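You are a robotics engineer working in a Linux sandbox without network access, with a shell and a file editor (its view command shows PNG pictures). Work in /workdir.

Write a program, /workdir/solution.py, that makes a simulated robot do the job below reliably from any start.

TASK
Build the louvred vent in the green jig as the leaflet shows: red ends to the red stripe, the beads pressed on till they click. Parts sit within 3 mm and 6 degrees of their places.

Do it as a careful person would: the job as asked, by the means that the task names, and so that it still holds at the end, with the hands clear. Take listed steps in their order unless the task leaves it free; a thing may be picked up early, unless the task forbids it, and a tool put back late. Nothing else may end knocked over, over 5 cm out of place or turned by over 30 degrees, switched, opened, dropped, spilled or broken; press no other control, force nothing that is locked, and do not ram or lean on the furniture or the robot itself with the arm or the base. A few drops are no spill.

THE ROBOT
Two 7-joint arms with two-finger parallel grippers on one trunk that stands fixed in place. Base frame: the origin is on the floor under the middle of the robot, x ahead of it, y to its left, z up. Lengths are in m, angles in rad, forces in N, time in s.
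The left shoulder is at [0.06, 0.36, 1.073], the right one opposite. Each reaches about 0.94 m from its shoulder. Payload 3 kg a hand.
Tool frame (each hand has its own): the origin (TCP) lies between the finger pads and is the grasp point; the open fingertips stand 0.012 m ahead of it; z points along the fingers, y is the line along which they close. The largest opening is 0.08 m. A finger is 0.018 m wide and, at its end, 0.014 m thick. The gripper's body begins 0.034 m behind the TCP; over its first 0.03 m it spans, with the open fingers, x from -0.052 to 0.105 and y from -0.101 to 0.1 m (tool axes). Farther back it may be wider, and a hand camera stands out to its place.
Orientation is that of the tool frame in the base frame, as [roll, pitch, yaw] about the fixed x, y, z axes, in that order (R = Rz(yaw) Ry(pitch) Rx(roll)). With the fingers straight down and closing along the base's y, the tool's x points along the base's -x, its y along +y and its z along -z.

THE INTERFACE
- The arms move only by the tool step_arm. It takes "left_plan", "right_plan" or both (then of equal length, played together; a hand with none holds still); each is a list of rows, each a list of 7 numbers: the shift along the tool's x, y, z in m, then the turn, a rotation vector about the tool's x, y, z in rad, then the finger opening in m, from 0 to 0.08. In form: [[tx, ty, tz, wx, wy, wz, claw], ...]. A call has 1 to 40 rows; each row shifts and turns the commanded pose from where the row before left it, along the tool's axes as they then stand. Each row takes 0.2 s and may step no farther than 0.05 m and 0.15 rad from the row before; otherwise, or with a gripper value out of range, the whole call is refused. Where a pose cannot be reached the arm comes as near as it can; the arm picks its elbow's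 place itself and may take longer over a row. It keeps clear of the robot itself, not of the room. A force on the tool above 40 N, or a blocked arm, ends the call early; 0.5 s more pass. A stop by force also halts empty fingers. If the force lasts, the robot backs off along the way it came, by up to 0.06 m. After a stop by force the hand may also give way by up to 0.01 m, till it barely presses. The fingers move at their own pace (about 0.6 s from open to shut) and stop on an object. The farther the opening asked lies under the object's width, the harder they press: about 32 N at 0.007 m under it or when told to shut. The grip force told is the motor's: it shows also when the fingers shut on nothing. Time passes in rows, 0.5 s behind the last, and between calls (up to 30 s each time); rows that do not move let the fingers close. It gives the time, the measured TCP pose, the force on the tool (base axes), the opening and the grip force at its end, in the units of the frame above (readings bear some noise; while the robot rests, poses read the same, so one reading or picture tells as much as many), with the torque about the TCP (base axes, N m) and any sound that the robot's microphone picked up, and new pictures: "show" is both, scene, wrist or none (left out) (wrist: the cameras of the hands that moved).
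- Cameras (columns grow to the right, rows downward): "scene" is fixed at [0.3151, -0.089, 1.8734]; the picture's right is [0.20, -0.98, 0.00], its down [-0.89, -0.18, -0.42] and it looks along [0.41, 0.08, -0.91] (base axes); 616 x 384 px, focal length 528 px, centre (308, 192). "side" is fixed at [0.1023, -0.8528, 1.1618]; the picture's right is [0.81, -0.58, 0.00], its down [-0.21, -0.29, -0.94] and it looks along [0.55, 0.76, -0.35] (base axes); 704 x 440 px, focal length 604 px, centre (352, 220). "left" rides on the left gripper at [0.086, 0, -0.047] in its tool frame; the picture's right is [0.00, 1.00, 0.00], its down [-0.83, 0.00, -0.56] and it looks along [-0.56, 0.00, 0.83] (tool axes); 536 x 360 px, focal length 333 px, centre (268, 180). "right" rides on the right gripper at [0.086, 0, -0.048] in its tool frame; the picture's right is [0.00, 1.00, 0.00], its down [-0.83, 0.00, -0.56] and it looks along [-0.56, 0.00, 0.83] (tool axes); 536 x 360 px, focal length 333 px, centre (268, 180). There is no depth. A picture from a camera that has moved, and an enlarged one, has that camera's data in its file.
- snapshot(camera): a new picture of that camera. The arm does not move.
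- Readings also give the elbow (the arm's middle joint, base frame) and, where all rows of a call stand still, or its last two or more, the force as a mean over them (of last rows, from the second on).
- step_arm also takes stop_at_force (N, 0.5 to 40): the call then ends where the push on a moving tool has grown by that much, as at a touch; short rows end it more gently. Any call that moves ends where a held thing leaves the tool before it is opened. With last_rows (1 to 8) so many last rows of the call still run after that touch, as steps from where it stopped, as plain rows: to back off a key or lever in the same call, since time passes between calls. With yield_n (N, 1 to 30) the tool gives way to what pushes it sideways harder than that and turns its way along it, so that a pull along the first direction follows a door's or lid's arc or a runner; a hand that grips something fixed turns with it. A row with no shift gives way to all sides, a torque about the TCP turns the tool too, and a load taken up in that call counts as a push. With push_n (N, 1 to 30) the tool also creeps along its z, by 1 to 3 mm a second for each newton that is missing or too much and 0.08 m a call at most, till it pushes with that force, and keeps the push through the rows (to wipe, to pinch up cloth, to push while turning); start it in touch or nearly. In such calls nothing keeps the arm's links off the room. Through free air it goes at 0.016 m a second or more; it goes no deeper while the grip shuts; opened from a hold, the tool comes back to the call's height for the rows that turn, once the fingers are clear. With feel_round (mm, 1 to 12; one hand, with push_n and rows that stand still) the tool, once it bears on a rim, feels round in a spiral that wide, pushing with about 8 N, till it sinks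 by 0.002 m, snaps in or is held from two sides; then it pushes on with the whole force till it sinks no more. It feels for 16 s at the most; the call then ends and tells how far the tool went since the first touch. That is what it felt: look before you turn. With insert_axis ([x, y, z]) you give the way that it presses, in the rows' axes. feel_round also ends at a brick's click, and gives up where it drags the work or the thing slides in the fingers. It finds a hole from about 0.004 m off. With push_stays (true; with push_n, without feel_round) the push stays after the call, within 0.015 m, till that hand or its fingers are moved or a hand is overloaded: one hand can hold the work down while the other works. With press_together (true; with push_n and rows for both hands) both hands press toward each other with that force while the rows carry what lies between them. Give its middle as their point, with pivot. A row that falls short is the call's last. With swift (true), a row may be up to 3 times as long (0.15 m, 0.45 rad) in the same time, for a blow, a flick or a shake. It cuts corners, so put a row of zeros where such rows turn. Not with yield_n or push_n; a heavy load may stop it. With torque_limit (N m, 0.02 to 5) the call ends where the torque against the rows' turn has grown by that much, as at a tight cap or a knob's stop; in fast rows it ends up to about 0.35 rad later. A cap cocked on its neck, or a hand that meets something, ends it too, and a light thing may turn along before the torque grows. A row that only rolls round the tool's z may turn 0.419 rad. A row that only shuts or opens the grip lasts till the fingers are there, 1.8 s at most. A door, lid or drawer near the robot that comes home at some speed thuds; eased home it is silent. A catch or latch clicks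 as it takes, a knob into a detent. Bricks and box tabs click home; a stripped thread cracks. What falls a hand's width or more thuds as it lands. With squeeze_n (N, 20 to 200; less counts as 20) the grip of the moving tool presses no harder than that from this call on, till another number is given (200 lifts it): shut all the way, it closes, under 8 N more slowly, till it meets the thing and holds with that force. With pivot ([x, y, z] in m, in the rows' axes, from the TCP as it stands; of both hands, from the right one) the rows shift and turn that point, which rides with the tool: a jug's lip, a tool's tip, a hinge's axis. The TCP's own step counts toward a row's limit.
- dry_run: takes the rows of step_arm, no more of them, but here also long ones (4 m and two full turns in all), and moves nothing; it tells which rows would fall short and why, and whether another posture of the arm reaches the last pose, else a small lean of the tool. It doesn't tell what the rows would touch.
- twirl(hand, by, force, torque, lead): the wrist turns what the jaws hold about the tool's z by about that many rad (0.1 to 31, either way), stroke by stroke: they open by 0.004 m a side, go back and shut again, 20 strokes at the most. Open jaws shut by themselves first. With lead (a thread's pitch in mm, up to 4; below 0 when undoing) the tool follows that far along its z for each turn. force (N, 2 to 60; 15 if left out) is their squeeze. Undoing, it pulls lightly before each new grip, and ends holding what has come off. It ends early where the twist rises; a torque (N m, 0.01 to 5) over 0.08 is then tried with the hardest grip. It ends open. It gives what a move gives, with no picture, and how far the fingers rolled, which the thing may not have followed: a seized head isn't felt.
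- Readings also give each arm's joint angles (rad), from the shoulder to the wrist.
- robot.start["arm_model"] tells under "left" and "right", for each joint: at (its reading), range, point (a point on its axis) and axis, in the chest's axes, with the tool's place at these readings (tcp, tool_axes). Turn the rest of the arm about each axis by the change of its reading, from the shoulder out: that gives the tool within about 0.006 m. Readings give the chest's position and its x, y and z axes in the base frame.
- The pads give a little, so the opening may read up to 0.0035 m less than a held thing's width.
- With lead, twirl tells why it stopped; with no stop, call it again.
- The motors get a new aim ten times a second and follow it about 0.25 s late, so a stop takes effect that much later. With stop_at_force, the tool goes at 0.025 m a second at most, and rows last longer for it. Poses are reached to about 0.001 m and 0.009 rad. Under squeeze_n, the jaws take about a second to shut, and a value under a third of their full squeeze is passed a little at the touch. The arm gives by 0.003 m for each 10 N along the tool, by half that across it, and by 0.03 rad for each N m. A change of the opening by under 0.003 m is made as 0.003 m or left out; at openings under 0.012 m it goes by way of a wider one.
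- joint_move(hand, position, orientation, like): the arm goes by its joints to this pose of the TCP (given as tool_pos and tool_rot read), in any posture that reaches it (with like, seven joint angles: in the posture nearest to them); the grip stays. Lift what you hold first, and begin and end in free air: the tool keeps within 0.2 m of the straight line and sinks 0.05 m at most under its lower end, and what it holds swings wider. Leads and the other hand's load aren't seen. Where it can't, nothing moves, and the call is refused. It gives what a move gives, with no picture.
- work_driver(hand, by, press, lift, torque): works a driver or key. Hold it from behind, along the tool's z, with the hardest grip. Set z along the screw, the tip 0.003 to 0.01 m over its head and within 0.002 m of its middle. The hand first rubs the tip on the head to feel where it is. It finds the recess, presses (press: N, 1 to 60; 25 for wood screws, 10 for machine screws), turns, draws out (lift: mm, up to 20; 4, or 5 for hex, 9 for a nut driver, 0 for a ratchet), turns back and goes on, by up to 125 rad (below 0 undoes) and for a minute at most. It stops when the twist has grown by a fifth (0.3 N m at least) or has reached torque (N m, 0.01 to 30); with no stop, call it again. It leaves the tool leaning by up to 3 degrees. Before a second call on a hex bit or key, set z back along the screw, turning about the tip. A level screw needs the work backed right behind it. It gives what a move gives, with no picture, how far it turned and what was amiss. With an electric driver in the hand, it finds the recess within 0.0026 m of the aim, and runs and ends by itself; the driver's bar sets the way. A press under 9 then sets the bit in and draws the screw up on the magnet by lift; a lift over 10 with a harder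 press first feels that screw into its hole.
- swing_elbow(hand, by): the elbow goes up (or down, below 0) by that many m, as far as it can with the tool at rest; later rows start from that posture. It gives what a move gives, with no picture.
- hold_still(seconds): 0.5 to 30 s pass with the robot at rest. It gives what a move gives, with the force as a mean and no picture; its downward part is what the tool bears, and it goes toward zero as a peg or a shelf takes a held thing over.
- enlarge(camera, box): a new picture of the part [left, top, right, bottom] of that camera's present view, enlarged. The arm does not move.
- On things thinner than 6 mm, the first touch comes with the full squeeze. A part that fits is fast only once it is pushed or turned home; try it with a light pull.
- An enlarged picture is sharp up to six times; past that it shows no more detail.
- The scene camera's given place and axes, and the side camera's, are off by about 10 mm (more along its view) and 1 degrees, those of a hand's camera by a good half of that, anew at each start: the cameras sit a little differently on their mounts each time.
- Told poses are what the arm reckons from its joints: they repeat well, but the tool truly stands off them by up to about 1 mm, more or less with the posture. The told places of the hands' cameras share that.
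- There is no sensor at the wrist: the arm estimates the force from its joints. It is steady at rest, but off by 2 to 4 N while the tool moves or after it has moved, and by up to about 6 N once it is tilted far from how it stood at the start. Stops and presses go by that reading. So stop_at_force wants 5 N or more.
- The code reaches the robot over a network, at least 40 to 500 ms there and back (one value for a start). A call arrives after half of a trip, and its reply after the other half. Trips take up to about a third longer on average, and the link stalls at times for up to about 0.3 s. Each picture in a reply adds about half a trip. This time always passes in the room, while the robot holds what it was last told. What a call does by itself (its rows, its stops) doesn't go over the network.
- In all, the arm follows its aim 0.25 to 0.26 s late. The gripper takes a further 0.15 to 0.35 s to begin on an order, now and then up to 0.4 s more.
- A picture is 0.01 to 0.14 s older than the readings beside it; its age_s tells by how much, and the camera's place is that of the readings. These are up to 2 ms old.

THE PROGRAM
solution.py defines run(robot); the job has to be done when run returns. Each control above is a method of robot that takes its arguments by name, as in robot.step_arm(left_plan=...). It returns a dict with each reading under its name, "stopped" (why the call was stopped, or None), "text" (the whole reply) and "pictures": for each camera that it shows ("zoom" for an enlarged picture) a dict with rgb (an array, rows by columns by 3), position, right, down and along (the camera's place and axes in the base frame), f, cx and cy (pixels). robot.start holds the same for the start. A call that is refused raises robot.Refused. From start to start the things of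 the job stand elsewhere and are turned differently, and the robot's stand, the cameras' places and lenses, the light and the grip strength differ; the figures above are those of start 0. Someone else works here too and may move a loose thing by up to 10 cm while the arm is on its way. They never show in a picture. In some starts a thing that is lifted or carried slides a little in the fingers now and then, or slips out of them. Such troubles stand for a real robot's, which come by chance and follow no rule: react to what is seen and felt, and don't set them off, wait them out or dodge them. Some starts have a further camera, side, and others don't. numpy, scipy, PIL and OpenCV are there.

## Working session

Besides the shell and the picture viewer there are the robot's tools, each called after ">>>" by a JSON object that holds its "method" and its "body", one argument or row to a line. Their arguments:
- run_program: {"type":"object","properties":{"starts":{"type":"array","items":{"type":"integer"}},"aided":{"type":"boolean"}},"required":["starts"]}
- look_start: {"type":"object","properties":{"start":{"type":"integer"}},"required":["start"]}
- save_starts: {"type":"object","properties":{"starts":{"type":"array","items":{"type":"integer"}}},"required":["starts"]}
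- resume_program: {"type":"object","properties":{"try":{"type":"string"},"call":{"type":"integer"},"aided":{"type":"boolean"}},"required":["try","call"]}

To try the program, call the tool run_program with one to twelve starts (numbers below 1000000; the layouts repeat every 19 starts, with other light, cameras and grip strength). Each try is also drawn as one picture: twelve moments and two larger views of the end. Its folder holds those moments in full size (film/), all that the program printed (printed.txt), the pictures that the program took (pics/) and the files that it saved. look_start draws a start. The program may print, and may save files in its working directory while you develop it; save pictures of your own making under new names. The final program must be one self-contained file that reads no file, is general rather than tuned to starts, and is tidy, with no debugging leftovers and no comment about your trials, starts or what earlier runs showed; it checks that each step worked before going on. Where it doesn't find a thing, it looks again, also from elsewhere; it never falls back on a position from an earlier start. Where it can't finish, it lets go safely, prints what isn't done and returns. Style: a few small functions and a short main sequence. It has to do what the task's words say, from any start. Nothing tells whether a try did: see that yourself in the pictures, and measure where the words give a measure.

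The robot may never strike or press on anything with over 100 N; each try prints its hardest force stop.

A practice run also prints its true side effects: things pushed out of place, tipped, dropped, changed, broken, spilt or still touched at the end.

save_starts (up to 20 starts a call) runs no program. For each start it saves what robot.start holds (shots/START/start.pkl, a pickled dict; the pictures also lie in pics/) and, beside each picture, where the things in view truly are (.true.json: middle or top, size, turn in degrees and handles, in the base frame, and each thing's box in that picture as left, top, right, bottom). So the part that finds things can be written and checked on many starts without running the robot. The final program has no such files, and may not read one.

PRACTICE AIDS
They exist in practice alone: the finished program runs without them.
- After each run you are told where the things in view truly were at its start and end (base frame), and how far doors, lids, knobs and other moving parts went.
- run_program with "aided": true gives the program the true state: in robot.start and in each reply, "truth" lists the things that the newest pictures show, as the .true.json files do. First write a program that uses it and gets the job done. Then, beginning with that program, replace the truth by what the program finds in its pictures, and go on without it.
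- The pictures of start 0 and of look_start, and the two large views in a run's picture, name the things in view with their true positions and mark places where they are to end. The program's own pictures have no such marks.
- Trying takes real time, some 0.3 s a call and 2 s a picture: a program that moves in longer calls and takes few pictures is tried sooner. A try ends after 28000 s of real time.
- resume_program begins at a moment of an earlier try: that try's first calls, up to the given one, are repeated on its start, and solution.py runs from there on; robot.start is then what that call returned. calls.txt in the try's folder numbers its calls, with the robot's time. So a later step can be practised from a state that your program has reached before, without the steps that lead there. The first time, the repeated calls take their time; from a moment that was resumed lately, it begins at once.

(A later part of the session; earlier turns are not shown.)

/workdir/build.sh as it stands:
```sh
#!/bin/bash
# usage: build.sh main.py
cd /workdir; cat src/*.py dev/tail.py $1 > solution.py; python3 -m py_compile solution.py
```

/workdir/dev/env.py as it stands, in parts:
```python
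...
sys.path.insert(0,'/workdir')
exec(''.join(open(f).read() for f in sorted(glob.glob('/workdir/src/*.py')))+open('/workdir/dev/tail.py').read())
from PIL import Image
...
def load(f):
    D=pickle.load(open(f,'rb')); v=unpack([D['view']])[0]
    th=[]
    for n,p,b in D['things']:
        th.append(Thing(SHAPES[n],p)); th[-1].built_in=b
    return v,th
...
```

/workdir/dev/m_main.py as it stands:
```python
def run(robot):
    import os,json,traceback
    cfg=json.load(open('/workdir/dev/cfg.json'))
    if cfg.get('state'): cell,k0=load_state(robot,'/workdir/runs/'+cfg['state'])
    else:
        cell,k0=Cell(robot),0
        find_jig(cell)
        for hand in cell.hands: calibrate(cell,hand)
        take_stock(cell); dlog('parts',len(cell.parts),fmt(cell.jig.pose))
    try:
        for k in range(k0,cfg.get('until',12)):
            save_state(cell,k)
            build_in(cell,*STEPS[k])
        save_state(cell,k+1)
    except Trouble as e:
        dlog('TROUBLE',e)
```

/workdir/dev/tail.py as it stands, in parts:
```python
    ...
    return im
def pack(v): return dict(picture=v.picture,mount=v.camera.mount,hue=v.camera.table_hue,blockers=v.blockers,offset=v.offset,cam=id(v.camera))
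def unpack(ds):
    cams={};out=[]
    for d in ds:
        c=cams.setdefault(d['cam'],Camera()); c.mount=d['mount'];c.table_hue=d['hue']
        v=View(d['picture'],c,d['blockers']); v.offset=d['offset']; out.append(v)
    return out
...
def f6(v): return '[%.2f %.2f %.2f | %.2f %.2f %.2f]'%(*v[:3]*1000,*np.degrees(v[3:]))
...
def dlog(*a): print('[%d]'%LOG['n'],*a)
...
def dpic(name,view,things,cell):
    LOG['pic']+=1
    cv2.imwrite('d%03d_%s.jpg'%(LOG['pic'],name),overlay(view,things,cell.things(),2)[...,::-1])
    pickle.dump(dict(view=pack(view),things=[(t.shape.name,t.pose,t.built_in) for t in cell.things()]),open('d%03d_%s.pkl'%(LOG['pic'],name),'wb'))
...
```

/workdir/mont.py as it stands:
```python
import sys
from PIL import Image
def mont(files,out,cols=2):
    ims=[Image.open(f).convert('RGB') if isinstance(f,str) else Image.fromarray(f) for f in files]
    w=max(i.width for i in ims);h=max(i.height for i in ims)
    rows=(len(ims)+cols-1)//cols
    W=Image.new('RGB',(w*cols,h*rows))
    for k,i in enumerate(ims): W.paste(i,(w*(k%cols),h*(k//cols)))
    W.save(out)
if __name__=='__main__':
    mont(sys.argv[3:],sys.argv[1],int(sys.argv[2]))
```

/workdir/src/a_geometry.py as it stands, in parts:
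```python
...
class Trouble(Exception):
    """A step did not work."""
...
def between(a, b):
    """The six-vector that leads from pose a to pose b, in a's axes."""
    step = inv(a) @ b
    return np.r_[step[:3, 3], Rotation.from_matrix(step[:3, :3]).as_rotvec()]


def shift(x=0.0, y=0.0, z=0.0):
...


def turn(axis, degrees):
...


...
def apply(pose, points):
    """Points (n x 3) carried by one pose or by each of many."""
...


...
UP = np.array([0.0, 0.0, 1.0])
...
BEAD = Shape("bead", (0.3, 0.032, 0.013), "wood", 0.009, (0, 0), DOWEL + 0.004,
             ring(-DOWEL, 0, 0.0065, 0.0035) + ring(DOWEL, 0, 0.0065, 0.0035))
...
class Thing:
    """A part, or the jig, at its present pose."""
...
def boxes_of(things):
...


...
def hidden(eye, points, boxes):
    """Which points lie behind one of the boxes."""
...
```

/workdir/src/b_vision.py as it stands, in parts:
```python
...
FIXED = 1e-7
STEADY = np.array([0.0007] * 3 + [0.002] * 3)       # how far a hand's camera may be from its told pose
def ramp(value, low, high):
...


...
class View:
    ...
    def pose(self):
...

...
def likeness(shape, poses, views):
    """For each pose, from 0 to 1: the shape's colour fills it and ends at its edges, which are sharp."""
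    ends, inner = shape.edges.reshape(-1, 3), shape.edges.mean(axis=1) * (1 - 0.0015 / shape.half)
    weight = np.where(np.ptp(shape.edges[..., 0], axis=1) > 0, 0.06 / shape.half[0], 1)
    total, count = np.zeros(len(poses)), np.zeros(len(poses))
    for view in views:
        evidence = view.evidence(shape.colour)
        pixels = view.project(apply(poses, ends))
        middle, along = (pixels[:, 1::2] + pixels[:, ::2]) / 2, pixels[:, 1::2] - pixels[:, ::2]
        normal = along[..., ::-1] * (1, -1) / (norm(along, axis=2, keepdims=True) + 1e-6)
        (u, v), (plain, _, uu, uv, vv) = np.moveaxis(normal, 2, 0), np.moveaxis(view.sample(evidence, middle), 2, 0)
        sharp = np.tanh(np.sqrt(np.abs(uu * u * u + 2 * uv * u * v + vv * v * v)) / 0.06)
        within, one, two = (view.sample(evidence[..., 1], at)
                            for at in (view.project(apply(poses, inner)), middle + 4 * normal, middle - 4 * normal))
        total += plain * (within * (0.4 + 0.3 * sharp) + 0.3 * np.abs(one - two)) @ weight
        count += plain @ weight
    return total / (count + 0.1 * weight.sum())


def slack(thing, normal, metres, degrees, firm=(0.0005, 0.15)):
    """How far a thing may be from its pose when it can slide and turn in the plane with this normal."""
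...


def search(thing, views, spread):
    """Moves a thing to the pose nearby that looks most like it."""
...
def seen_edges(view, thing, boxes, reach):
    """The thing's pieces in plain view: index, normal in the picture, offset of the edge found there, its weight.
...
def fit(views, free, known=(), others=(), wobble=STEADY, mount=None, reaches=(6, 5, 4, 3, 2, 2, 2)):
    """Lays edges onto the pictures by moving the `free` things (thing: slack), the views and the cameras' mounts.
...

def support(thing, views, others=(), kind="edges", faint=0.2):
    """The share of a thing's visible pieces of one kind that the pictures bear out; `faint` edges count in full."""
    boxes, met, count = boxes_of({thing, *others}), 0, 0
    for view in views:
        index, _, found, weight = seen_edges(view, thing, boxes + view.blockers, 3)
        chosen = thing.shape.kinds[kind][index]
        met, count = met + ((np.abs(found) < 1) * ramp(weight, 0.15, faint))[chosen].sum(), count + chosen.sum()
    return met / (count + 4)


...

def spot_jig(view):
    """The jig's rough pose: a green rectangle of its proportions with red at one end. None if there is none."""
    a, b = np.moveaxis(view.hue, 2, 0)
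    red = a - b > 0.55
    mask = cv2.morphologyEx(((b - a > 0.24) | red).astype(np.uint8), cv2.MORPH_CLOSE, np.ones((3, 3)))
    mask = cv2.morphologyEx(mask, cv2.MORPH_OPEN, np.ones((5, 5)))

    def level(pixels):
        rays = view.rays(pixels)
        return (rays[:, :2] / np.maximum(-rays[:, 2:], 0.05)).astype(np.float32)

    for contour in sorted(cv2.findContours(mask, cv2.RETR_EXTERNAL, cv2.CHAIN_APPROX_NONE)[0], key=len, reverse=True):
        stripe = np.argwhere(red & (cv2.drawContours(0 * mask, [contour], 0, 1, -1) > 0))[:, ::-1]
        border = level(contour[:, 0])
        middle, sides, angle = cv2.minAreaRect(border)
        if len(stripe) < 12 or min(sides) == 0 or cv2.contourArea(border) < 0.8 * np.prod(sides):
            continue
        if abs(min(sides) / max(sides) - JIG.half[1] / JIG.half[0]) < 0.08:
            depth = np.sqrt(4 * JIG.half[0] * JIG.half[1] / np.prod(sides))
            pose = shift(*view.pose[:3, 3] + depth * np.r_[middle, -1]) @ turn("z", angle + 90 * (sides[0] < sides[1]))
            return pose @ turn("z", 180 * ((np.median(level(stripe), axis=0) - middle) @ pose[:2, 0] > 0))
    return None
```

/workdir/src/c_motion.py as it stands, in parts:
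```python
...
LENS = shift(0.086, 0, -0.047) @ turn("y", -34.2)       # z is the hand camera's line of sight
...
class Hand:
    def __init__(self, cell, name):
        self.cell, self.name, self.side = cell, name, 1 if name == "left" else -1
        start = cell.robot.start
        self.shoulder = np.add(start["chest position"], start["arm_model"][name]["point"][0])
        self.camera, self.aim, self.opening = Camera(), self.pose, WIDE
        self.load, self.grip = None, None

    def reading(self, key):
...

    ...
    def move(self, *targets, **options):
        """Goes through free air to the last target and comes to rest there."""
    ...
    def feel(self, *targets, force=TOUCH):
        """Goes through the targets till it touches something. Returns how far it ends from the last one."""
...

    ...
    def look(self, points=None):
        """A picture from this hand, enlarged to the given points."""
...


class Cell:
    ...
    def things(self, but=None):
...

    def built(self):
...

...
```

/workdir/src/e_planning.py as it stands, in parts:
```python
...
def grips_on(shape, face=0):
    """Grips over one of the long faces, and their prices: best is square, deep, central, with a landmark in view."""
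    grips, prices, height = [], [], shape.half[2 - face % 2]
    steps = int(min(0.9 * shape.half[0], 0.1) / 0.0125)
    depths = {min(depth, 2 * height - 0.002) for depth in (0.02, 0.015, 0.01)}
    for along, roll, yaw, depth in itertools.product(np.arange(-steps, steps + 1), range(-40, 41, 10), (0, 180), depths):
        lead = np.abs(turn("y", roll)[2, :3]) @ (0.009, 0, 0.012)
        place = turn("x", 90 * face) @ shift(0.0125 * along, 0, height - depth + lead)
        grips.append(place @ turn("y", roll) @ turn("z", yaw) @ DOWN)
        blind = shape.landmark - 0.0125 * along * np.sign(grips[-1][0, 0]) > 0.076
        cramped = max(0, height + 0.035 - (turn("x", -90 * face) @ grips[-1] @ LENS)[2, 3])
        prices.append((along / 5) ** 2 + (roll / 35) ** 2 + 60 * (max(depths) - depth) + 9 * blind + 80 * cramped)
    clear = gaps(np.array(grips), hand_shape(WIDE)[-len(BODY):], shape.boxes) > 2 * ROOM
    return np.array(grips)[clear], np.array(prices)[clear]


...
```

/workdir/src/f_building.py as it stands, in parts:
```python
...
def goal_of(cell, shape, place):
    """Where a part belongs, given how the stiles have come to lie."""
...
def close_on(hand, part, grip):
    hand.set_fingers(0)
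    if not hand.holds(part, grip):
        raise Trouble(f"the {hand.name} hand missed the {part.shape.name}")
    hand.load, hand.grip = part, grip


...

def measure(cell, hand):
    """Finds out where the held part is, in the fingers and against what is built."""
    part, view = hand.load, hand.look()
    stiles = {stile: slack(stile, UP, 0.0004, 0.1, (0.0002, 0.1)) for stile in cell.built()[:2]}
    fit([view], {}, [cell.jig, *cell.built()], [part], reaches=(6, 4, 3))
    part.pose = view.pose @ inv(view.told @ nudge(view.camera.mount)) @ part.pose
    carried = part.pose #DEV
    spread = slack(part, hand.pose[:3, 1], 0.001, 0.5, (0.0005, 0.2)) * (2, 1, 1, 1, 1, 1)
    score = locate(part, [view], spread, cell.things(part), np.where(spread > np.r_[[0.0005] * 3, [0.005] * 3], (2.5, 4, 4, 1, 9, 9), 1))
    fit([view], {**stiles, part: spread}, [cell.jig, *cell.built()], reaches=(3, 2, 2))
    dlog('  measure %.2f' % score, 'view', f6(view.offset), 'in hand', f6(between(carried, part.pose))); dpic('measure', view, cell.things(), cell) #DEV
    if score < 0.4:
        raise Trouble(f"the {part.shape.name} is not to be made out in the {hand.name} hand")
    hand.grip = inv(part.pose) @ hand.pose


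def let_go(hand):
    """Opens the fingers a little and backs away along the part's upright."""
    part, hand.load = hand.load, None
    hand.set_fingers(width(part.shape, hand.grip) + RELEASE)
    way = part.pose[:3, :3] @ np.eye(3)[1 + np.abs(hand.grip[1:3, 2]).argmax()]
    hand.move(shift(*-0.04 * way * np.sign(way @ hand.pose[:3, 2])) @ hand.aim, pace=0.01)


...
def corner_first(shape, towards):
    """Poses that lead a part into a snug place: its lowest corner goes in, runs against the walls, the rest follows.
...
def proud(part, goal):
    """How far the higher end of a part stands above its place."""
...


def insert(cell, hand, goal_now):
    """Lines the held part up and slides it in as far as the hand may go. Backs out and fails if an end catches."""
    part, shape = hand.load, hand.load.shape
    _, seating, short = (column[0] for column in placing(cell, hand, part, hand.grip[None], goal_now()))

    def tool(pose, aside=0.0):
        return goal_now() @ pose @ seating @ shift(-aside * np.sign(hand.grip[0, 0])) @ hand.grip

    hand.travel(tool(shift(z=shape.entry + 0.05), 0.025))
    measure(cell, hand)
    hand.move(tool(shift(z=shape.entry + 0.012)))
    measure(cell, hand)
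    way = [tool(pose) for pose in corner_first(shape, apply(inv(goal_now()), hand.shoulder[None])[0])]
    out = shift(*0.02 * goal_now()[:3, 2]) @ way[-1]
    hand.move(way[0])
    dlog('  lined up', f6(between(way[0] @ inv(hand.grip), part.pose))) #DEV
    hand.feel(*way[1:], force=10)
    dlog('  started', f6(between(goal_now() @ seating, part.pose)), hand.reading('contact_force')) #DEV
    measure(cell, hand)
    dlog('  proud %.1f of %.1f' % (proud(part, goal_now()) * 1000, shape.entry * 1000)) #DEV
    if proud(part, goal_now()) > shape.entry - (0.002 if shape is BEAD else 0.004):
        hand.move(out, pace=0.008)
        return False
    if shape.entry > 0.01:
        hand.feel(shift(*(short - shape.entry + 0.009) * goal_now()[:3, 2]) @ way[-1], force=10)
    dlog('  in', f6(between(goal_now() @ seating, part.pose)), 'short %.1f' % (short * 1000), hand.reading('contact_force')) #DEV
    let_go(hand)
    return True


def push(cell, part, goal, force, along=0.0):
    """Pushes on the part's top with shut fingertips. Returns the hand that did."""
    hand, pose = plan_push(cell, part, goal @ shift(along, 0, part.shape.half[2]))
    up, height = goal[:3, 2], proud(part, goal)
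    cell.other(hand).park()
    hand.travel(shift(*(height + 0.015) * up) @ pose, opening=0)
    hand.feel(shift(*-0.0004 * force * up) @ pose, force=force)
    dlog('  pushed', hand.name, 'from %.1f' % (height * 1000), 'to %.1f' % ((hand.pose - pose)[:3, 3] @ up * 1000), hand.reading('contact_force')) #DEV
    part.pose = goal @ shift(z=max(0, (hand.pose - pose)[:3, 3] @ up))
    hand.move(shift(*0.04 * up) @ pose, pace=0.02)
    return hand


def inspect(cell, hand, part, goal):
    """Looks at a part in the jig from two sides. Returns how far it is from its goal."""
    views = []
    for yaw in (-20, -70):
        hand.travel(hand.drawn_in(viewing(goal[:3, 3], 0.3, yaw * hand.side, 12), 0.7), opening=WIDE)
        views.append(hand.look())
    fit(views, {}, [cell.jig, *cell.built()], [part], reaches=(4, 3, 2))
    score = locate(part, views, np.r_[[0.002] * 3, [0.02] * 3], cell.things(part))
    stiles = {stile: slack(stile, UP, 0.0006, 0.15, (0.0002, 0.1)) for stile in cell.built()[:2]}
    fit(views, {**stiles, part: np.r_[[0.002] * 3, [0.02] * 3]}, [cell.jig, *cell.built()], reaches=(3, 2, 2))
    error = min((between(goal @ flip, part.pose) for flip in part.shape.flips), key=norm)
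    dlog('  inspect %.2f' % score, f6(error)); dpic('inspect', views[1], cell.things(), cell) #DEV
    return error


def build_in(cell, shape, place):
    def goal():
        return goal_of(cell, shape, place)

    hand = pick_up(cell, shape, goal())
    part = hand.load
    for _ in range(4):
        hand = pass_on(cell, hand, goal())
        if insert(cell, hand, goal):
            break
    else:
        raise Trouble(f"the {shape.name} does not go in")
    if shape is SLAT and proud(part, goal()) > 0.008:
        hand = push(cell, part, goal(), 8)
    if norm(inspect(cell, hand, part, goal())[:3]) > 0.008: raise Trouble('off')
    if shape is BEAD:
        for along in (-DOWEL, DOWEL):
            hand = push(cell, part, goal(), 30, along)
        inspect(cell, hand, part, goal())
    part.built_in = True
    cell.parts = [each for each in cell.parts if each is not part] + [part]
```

View /workdir/t_a.png

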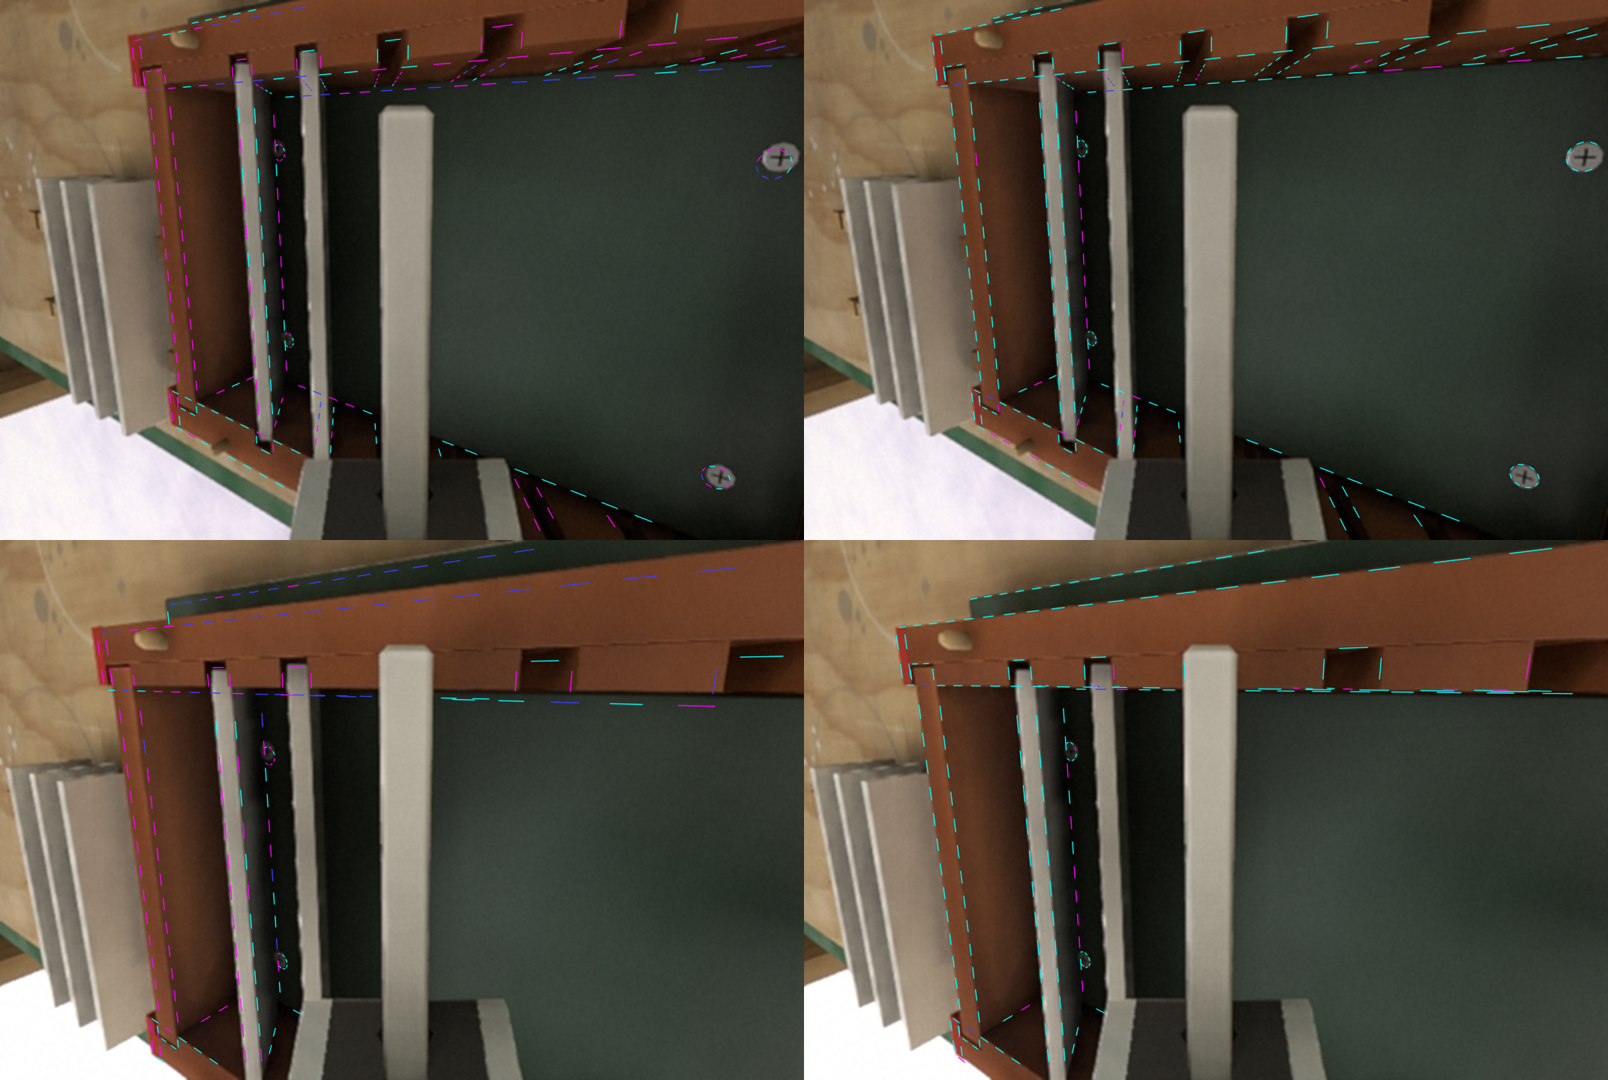

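```bash
cd /workdir; python3 - <<'E'
p='src/b_vision.py'; s=open(p).read()
a=s.index('def support('); b=s.index('def spot_jig')
s=s[:a]+'''def support(thing, views, others=(), kind="edges", faint=0.2, doubt=4):
    """The share of a thing's visible pieces of one kind that the pictures bear out; `faint` edges count in full."""
    boxes, met, count = boxes_of({thing, *others}), 0, 0
    for view in views:
        index, _, found, weight = seen_edges(view, thing, boxes + view.blockers, 3)
        chosen = thing.shape.kinds[kind][index]
        met, count = met + ((np.abs(found) < 1) * ramp(weight, 0.15, faint))[chosen].sum(), count + chosen.sum()
    return met / (count + doubt)


def sweep(thing, views, reach, others):
    """Slides a thing along its length to where the edges across it fit best."""
    ways = np.linspace(-reach, reach, 2 * int(reach / 0.0006) + 1)
    scores = [support(Thing(thing.shape, thing.pose @ shift(way)), views, others, "across", 1) for way in ways]
    thing.pose = thing.pose @ shift(ways[(scores * (1 - 0.3 * (ways / reach) ** 2) + 0.03 * (ways == 0)).argmax()])


def locate(thing, views, spread, others=(), wider=1):
    """Fits a thing where it is expected and where a `wider` search leads, and keeps the better. Returns the support."""
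    expected, results = thing.pose, []
    for searched, limits in ((False, spread), (True, spread * wider)):
        thing.pose = expected
        if searched:
            search(thing, views, limits)
        fit(views, {thing: limits}, others=others, wobble=FIXED)
        if len(views) == 1:
            sweep(thing, views, min(4 * limits[0], 0.015), others)
            fit(views, {thing: limits}, others=others, wobble=FIXED, reaches=(3, 2, 2))
        score = support(thing, views, others, doubt=1)
        results.append((score + support(thing, views, others, "across", 1, 1) / 2 - 0.08 * searched, score, thing.pose))
        if len(views) > 1 and score > 0.75 and likeness(thing.shape, thing.pose[None], views)[0] > 0.55:
            break
    _, score, thing.pose = max(results, key=lambda result: result[0])
    return score


def settle_view(view, known, others):
    """Finds where a picture was really taken, by the known things in it. Returns the correction."""
    before, results = view.pose, []
    for reaches in ((4, 3, 2, 2), (12, 10, 8, 6, 4, 3, 2, 2)):
        view.offset = np.zeros(6)
        fit([view], {}, known, others, 2.5 * STEADY, reaches=reaches)
        results.append((sum(support(thing, [view], [*known, *others], kind, doubt=10)
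                            for thing in known for kind in ("edges", "marks")), view.offset))
    view.offset = max(results, key=lambda result: result[0])[1]
    return view.pose @ inv(before)


'''+s[b:]
open(p,'w').write(s)

p='src/c_motion.py'; s=open(p).read()
s=s.replace("        self.load, self.grip = None, None\n","        self.load, self.grip, self.error = None, None, shift()\n")
open(p,'w').write(s)

p='src/e_planning.py'; s=open(p).read()
a=s.index('        blind = shape.landmark'); b=s.index('        prices.append((along / 5)')
s=s[:a]+'''        lens = turn("x", -90 * face) @ grips[-1] @ LENS
        side = np.sign(grips[-1][0, 0])
        x, _, z = apply(inv(lens), np.outer((-1, 1), height * UP) + (side * shape.landmark, 0, 0)).T
        blind = max(x / z) > 0.46 or side * lens[0, 3] < shape.landmark + 0.008
        cramped = max(0, height + 0.035 - lens[2, 3])
'''+s[b:]
open(p,'w').write(s)

p='src/f_building.py'; s=open(p).read()
s=s.replace("    hand.load, hand.grip = part, grip\n","    hand.load, hand.grip, hand.error = part, grip, shift()\n")
a=s.index('def measure('); b=s.index('def let_go(')
s=s[:a]+'''def measure(cell, hand):
    """Finds out where the held part is, in the fingers and against what is built."""
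    part, view = hand.load, hand.look()
    view.told = hand.error @ view.told
    correction = settle_view(view, [cell.jig, *cell.built()], [part])
    hand.error, part.pose = correction @ hand.error, correction @ part.pose
    carried = part.pose #DEV
    spread = slack(part, hand.pose[:3, 1], 0.001, 0.5, (0.0005, 0.2)) * (2, 1, 1, 1, 1, 1)
    score = locate(part, [view], spread, cell.things(part), slack(part, hand.pose[:3, 1], 0.005, 4.5) / spread)
    dlog('  measure %.2f' % score, 'view', f6(view.offset), 'in hand', f6(between(carried, part.pose))); dpic('measure', view, cell.things(), cell) #DEV
    if score < 0.4:
        raise Trouble(f"the {part.shape.name} is not to be made out in the {hand.name} hand")
    hand.grip = inv(part.pose) @ hand.pose


'''+s[b:]
s=s.replace("    fit(views, {}, [cell.jig, *cell.built()], [part], reaches=(4, 3, 2))\n","    for view in views:\n        settle_view(view, [cell.jig, *cell.built()], [part])\n")
s=s.replace("    fit(views, {**stiles, part: np.r_[[0.002] * 3, [0.02] * 3]}, [cell.jig, *cell.built()], reaches=(3, 2, 2))","    fit(views, {**stiles, part: np.r_[[0.002] * 3, [0.02] * 3]}, [cell.jig, *cell.built()], (), 2.5 * STEADY, reaches=(3, 2, 2))")
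open(p,'w').write(s)
E
./build.sh dev/m_main.py; grep "== step" runs/016_start1/printed.txt; echo '{"until":12,"state":"016_start1/state06.pkl"}' > dev/cfg.json
```

```text
[46] == step 0 t=88
[65] == step 1 t=130
[85] == step 2 t=165
[106] == step 3 t=202
[127] == step 4 t=237
[153] == step 5 t=277
[175] == step 6 t=312
```

>>> {"method": "resume_program", "body": {
  "try": "016_start1",
  "call": 175
}}

```text
start 1: the program ran to its end; ended at 473 s after 95 calls; force stops 0; side effects: wj slat5 is still touched; picture: runs/017_start1/film.png
truly, at the start (base frame, m): near stile middle [0.741, -0.212, 0.751], turned 8.0 degrees; far stile middle [0.679, -0.287, 0.751], turned 3.0 degrees; end rail middle [0.82, 0.437, 0.747], turned 143.0 degrees; end rail middle [0.835, 0.218, 0.747], turned 2.0 degrees; louvre slat middle [0.655, 0.405, 0.751], turned -90.0 degrees; louvre slat middle [0.655, 0.369, 0.751], turned -90.0 degrees; louvre slat middle [0.655, 0.333, 0.751], turned -90.0 degrees; louvre slat middle [0.655, 0.297, 0.751], turned -90.0 degrees; louvre slat middle [0.655, 0.261, 0.751], turned -90.0 degrees; louvre slat middle [0.655, 0.225, 0.751], turned -90.0 degrees; face bead middle [0.753, -0.361, 0.728], turned -2.0 degrees; face bead middle [0.699, -0.484, 0.728], turned -178.0 degrees
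truly, at the end (base frame, m): near stile middle [0.622, 0.001, 0.761], turned -90.0 degrees; far stile middle [0.798, 0.001, 0.761], turned -90.0 degrees; end rail middle [0.71, 0.134, 0.757], turned 90.0 degrees; end rail middle [0.71, -0.133, 0.757], turned 90.0 degrees; louvre slat middle [0.709, 0.091, 0.76], turned -90.0 degrees; louvre slat middle [0.71, 0.055, 0.76], turned -90.0 degrees; louvre slat middle [0.709, 0.019, 0.76], turned -90.0 degrees; louvre slat middle [0.71, -0.017, 0.76], turned -90.0 degrees; louvre slat middle [0.703, -0.082, 0.795], turned -89.0 degrees; louvre slat middle [0.655, 0.225, 0.751], turned -90.0 degrees; face bead middle [0.753, -0.361, 0.728], turned -2.0 degrees; face bead middle [0.699, -0.484, 0.728], turned -178.0 degrees
]   proud 44.2 of 53.5
[218]   in [0.46 -3.18 35.22 | -0.03 -0.32 -0.28] short 34.0 [ 1.5 -3.2  3.8]
[223]    ! ['stopped in row 14 (right hand): touch']
[223]   pushed right from 35.8 to -0.1 [ 0.8 -1.9  2. ]
[228]   inspect 0.99 [0.00 -0.26 -1.62 | 0.26 -0.02 -0.05]
[228] == step 8 t=417
[228] pick right slat -62/-10/-/27 skew 0 open 26
[230]   seen 0.93 [1.57 1.36 -0.33 | 0.03 0.04 0.07]
[236]   measure 0.80 view [0.00 0.00 0.00 | -0.00 -0.00 -0.00] in hand [0.68 -0.30 -0.36 | 0.09 -0.37 0.09]
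[238]   measure 0.73 view [0.00 0.00 -0.00 | -0.00 -0.00 -0.00] in hand [0.94 -0.24 0.15 | 0.16 -0.06 0.07]
[239]   lined up [-0.37 0.11 0.23 | 0.15 0.32 0.11]
[240]    ! ['stopped in row 9 (right hand): touch']
[240]   started [-0.29 1.17 49.65 | 0.43 -0.10 -0.14] [ 0.9 -2.1  0.6]
[241]   measure 0.83 view [0.00 0.00 0.00 | -0.00 0.00 -0.00] in hand [1.44 0.07 -0.42 | 0.15 -0.14 -0.01]
[241]   proud 49.9 of 53.5
[244]   measure 0.93 view [0.00 -0.00 -0.00 | -0.00 -0.00 -0.00] in hand [-2.36 0.52 0.69 | 0.14 0.50 -0.22]
[246]   measure 0.80 view [-0.00 0.00 -0.00 | -0.00 -0.00 -0.00] in hand [0.71 -0.89 -0.83 | 0.21 -0.33 0.10]
[247]   lined up [-0.03 1.15 0.10 | 0.19 -0.03 0.40]
[248]   started [-0.51 0.33 43.40 | -0.20 -0.11 0.27] [ 0.4 -2.6  1.3]
[249]   measure 0.92 view [-0.00 -0.00 -0.00 | -0.00 -0.00 -0.00] in hand [1.43 0.37 17.72 | -0.10 -11.11 0.01]
[249]   proud 77.6 of 53.5
[252]   measure 0.71 view [-0.00 0.00 -0.00 | -0.00 0.00 0.00] in hand [0.25 0.12 0.47 | 0.04 0.26 -0.06]
[254]   measure 0.79 view [-0.00 0.00 -0.00 | -0.00 0.00 0.00] in hand [-0.80 0.30 -0.27 | 0.05 -0.05 -0.10]
[256]   lined up [0.51 -0.22 -0.19 | -0.34 0.11 0.00]
[257]    ! ['stopped in row 9 (right hand): touch']
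[257]   started [0.57 0.43 52.19 | 0.33 0.19 -0.41] [-0.1 -0.5  2.5]
[258]   measure 0.64 view [-0.00 -0.00 -0.00 | -0.00 -0.00 -0.00] in hand [1.52 -0.40 -0.30 | 0.14 -0.05 0.07]
[258]   proud 52.5 of 53.5
[262]   measure 0.79 view [-0.00 0.00 -0.00 | -0.00 0.00 -0.00] in hand [-0.36 0.22 0.46 | 0.16 0.25 -0.10]
[265]   measure 0.79 view [-0.00 0.00 -0.00 | -0.00 -0.00 0.00] in hand [-0.78 -0.03 -0.15 | 0.09 0.01 -0.03]
[266]   lined up [-0.12 -0.61 0.98 | -0.24 -0.35 -0.22]
[267]    ! ['stopped in row 9 (right hand): touch']
[267]   started [1.05 0.54 53.17 | 0.04 -0.28 -0.37] [ 0.6 -1.   4.1]
[268]   measure 0.79 view [-0.00 -0.00 -0.00 | 0.00 -0.00 -0.00] in hand [0.72 -0.31 -0.29 | 0.17 -0.04 0.01]
[268]   proud 53.6 of 53.5
[270] TROUBLE the slat does not go in
```

```bash
cd /workdir; head -28 runs/017_start1/printed.txt; cd runs/017_start1; ls d*.jpg | tr '\n' ' '; python3 ../../mont.py ../../t_a.png 3 d012* d013* d014* d016* d017* d018*; python3 -c "
from PIL import Image
i=Image.open('/workdir/t_a.png'); i.resize((i.width*5//8,i.height*5//8)).save('/workdir/t_a.png')"
```

```text
[175] == step 6 t=312
[175] pick left slat -25/-10/-/27 skew 0 open 26
[178]   seen 0.97 [1.05 -0.23 -0.09 | 0.00 0.03 -0.09]
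[184]   measure 0.95 view [-0.00 0.00 -0.00 | -0.00 -0.00 0.00] in hand [0.42 -0.12 0.66 | 0.12 0.15 0.12]
[186]   measure 0.90 view [-0.00 0.00 -0.00 | -0.00 -0.00 -0.00] in hand [-0.00 0.14 -0.59 | 0.11 -0.44 -0.10]
[187]   lined up [0.19 -0.46 -0.61 | 0.05 0.29 0.07]
[188]   started [-0.30 -3.70 42.36 | 0.38 0.21 0.14] [1.5 0.6 2.1]
[189]   measure 0.82 view [-0.00 0.00 -0.00 | -0.00 -0.00 -0.00] in hand [0.35 -0.04 0.30 | 0.14 0.22 -0.05]
[189]   proud 43.4 of 53.5
[190]   in [-0.24 -3.43 29.27 | 0.39 0.09 -0.07] short 26.0 [ 0.4 -5.7  6.8]
[195]    ! ['stopped in row 12 (right hand): touch']
[195]   pushed right from 29.5 to 0.2 [ 0.2 -2.3  2.8]
[200]   inspect 0.99 [0.00 -0.07 -1.07 | 0.16 -0.06 0.05]
[200] == step 7 t=361
[200] pick left slat -38/-10/-/27 skew 0 open 26
[204]   seen 0.98 [1.06 -0.15 -0.10 | 0.03 -0.03 -0.12]
[212]   measure 0.94 view [0.00 0.00 -0.00 | -0.00 -0.00 -0.00] in hand [-0.55 0.22 0.19 | 0.26 0.02 -0.07]
[214]   measure 0.94 view [-0.00 0.00 -0.00 | -0.00 -0.00 -0.00] in hand [0.12 -0.20 -0.00 | 0.26 -0.18 0.00]
[215]   lined up [0.70 -0.41 0.70 | 0.02 -0.04 0.10]
[216]   started [0.67 -3.79 44.00 | -0.16 -0.27 -0.23] [-0.1  0.   0.6]
[217]   measure 0.93 view [-0.00 0.00 -0.00 | -0.00 -0.00 -0.00] in hand [-0.38 0.11 -0.21 | 0.05 -0.04 0.03]
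[217]   proud 44.2 of 53.5
[218]   in [0.46 -3.18 35.22 | -0.03 -0.32 -0.28] short 34.0 [ 1.5 -3.2  3.8]
[223]    ! ['stopped in row 14 (right hand): touch']
[223]   pushed right from 35.8 to -0.1 [ 0.8 -1.9  2. ]
[228]   inspect 0.99 [0.00 -0.26 -1.62 | 0.26 -0.02 -0.05]
[228] == step 8 t=417
[228] pick right slat -62/-10/-/27 skew 0 open 26
d001_pick.jpg d002_measure.jpg d003_measure.jpg d004_measure.jpg d005_inspect.jpg d006_pick.jpg d007_measure.jpg d008_measure.jpg d009_measure.jpg d010_inspect.jpg d011_pick.jpg d012_measure.jpg d013_measure.jpg d014_measure.jpg d015_measure.jpg d016_measure.jpg d017_measure.jpg d018_measure.jpg d019_measure.jpg d020_measure.jpg d021_measure.jpg d022_measure.jpg d023_measure.jpg Traceback (most recent call last):
  File "/workdir/runs/017_start1/../../mont.py", line 11, in <module>
    mont(sys.argv[3:],sys.argv[1],int(sys.argv[2]))
    ~~~~^^^^^^^^^^^^^^^^^^^^^^^^^^^^^^^^^^^^^^^^^^^
  File "/workdir/runs/017_start1/../../mont.py", line 4, in mont
    ims=[Image.open(f).convert('RGB') if isinstance(f,str) else Image.fromarray(f) for f in files]
         ~~~~~~~~~~^^^
    raise UnidentifiedImageError(msg)
PIL.UnidentifiedImageError: cannot identify image file 'd012_measure.pkl'
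```

View /workdir/t_a.png

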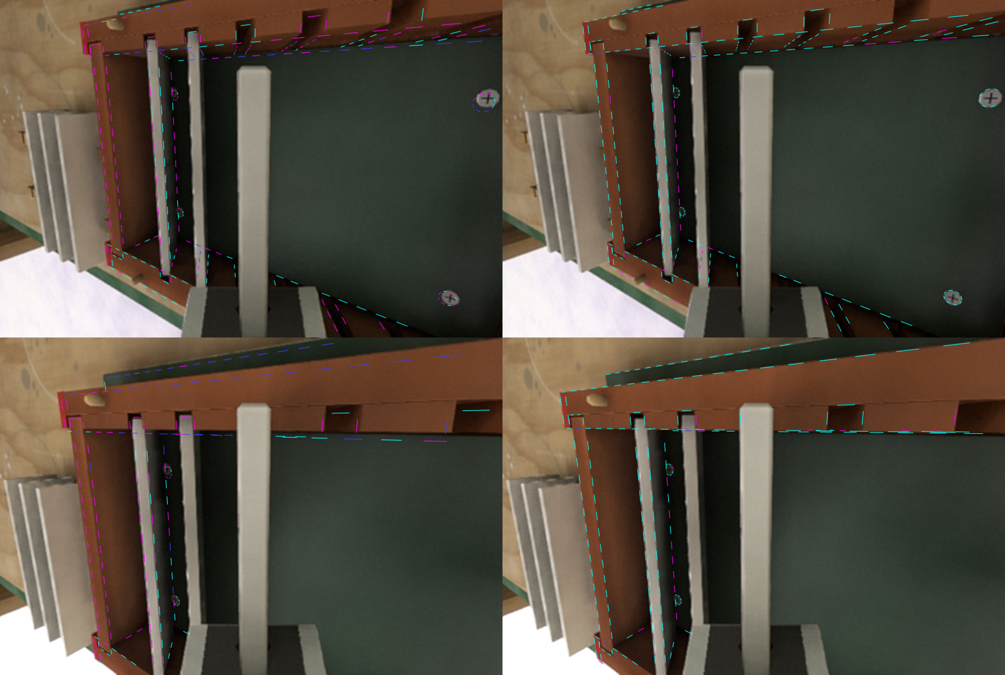

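```bash
cd /workdir; python3 - <<'E'
p='src/b_vision.py'; s=open(p).read()
s=s.replace('''    view.offset = max(results, key=lambda result: result[0])[1]
    return view.pose @ inv(before)
''','''    view.offset = max(results, key=lambda result: result[0])[1]
    correction = view.pose @ inv(before)
    view.told, view.offset = correction @ view.told, np.zeros(6)
    return correction
''')
open(p,'w').write(s)
p='src/f_building.py'; s=open(p).read()
s=s.replace("'view', f6(view.offset), 'in hand'","'err', f6(between(hand.pose, hand.error @ hand.pose)), 'in hand'")
open(p,'w').write(s)
p='dev/tail.py'; s=open(p).read()
s=s.replace("offset=v.offset,cam=","offset=v.offset,told=v.told,cam=").replace("v.offset=d['offset']; out","v.offset=d['offset']; v.told=d.get('told',v.told); out")
open(p,'w').write(s)
E
cat > show.sh <<'E'
#!/bin/bash
# usage: show.sh run cols scale n1 n2 ...
r=$1; c=$2; sc=$3; shift 3; F=""
for n in "$@"; do F="$F $(ls /workdir/runs/$r/d$(printf %03d $n)_*.jpg)"; done
python3 /workdir/mont.py /workdir/t_a.png $c $F
python3 -c "
from PIL import Image
i=Image.open('/workdir/t_a.png'); i.resize((int(i.width*$sc),int(i.height*$sc)),Image.LANCZOS).save('/workdir/t_a.png')"
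E
chmod +x show.sh; ./show.sh 017_start1 3 0.6 12 13 14 16 17 18
```

```text
(no output)
```

View /workdir/t_a.png

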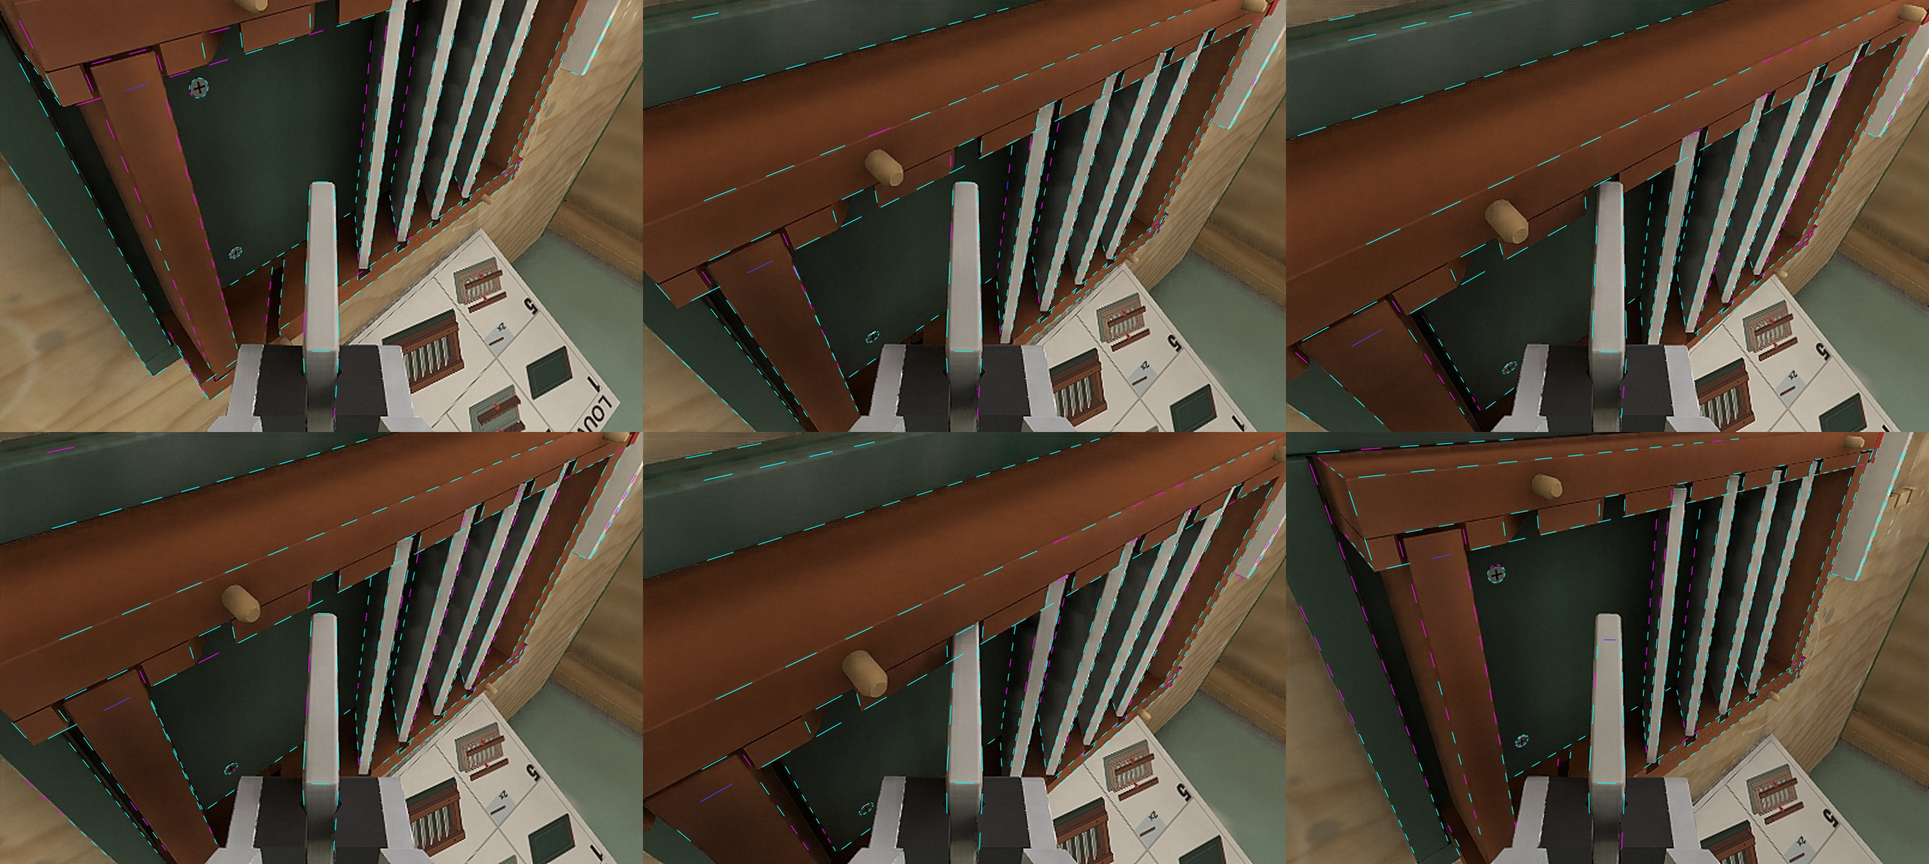

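```bash
cd /workdir; python3 - <<'E'
p='src/b_vision.py'; s=open(p).read()
a=s.index('def support('); b=s.index('def settle_view')
s=s[:a]+'''def matches(thing, view, others=(), faint=0.2):
    """For each of a thing's pieces, from 0 to 1, whether the picture shows it; nan where it is hidden."""
    index, _, found, weight = seen_edges(view, thing, boxes_of({thing, *others}) + view.blockers, 3)
    result = np.full(len(thing.shape.pieces), np.nan)
    result[index] = (np.abs(found) < 1.1) * ramp(weight, 0.15, faint)
    return result


def support(thing, views, others=(), kind="edges", faint=0.2, doubt=2):
    """The share of a thing's visible pieces of one kind that the pictures bear out; `faint` edges count in full."""
    met = np.array([matches(thing, view, others, faint)[thing.shape.kinds[kind]] for view in views])
    return np.nansum(met) / (np.isfinite(met).sum() + doubt)


def sweep(thing, views, reach, others):
    """Slides a thing along its length to where the edges across it fit best."""
    ways = np.linspace(-reach, reach, 2 * int(reach / 0.0006) + 1)
    scores = [support(Thing(thing.shape, thing.pose @ shift(way)), views, others, "across", 1) for way in ways]
    thing.pose = thing.pose @ shift(ways[(scores * (1 - 0.3 * (ways / reach) ** 2) + 0.03 * (ways == 0)).argmax()])


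def locate(thing, views, spread, others=(), wider=1):
    """Fits a thing where it is expected and, if that fits badly, where a `wider` search leads. Returns the support."""
    expected, results = thing.pose, []
    for searched, limits in ((False, spread), (True, spread * wider)):
        thing.pose = expected
        if searched:
            search(thing, views, limits)
        fit(views, {thing: limits}, others=others, wobble=FIXED)
        if len(views) == 1:
            sweep(thing, views, min(4 * limits[0], 0.015), others)
            fit(views, {thing: limits}, others=others, wobble=FIXED, reaches=(3, 2, 2))
        score, across = support(thing, views, others), support(thing, views, others, "across", 0.5, 0.01)
        results.append((score + across / 2 - 0.08 * searched, score, thing.pose))
        if score > 0.72 and across > 0.7 and likeness(thing.shape, thing.pose[None], views)[0] > 0.55 * (len(views) > 1):
            break
    _, score, thing.pose = max(results, key=lambda result: result[0])
    return score


'''+s[b:]
open(p,'w').write(s)

p='src/f_building.py'; s=open(p).read()
a=s.index('def measure('); b=s.index('def let_go(')
s=s[:a]+'''def sight(cell, hand):
    """A picture from a loaded hand. What is built tells how far the hand is from its told pose; the grip takes that up."""
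    part, view = hand.load, hand.look()
    view.told = hand.error @ view.told
    correction = settle_view(view, [cell.jig, *cell.built()], [part])
    hand.error, part.pose = correction @ hand.error, correction @ part.pose
    hand.grip = inv(part.pose) @ hand.pose
    return view


def measure(cell, hand):
    """Finds out how the held part sits in the fingers. Returns which of its pieces the picture shows."""
    part, view = hand.load, sight(cell, hand)
    carried = part.pose #DEV
    spread = slack(part, hand.pose[:3, 1], 0.001, 0.5, (0.0005, 0.2)) * (2, 1, 1, 1, 1, 1)
    score = locate(part, [view], spread, cell.things(part), slack(part, hand.pose[:3, 1], 0.005, 4.5) / spread)
    dlog('  measure %.2f' % score, 'err', f6(between(hand.pose, hand.error @ hand.pose)), 'in hand', f6(between(carried, part.pose))); dpic('measure', view, cell.things(), cell) #DEV
    if score < 0.4:
        raise Trouble(f"the {part.shape.name} is not to be made out in the {hand.name} hand")
    hand.grip = inv(part.pose) @ hand.pose
    return matches(part, view, cell.things(part))


def has_slid(cell, hand, before):
    """Whether the held part's edges have left the places in the picture where they were before."""
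    view = sight(cell, hand)
    now = matches(hand.load, view, cell.things(hand.load))
    telling = (before > 0.5) & np.isfinite(now)
    across = telling & hand.load.shape.kinds["across"]
    dlog('  sight', 'err', f6(between(hand.pose, hand.error @ hand.pose)), 'kept %.0f/%d, %.0f/%d' % (now[telling].sum(), telling.sum(), now[across].sum(), across.sum())); dpic('sight', view, cell.things(), cell) #DEV
    return now[telling].sum() < 0.6 * telling.sum() or now[across].sum() < 0.45 * across.sum()


'''+s[b:]
a=s.index("    measure(cell, hand)\n    hand.move(tool(shift(z=shape.entry + 0.012)))"); b=s.index('def push(')
s=s[:a]+'''    edges = measure(cell, hand)
    hand.move(tool(shift(z=shape.entry + 0.012)))
    if has_slid(cell, hand, edges):
        return False
    way, up = [tool(pose) for pose in corner_first(shape, apply(inv(goal), hand.shoulder[None])[0])], goal[:3, 2]
    hand.move(way[0])
    dlog('  lined up', f6(between(way[0] @ inv(hand.grip), part.pose))) #DEV
    hand.feel(*way[1:], force=10)
    dlog('  started', f6(between(goal @ seating, part.pose)), hand.reading('contact_force')) #DEV
    if has_slid(cell, hand, edges) or proud(part, goal) > shape.entry - (0.002 if shape is BEAD else 0.004):
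        hand.move(shift(*0.025 * up) @ way[-1], pace=0.008)
        return False
    if shape.entry > 0.01:
        hand.feel(shift(*(short - shape.entry + 0.009) * up) @ way[-1], force=10)
    dlog('  in', f6(between(goal @ seating, part.pose)), 'short %.1f' % (short * 1000), hand.reading('contact_force')) #DEV
    let_go(hand)
    return True


'''+s[b:]
s=s.replace("def insert(cell, hand, goal_now):","def insert(cell, hand, goal):").replace("goal_now()","goal")
a=s.index('def build_in(')
s=s[:a]+s[a:].replace('''    def goal():
        return goal_of(cell, shape, place)

''','''    goal = goal_of(cell, shape, place)
''').replace('goal()','goal')
open(p,'w').write(s)
E
./build.sh dev/m_main.py; echo '{"until":12,"state":"017_start1/state08.pkl"}' > dev/cfg.json; tail -3 runs/017_start1/calls.txt
```

```text
268 470.1 s snapshot
269 471.6 s step_arm
270 472.6 s step_arm
```

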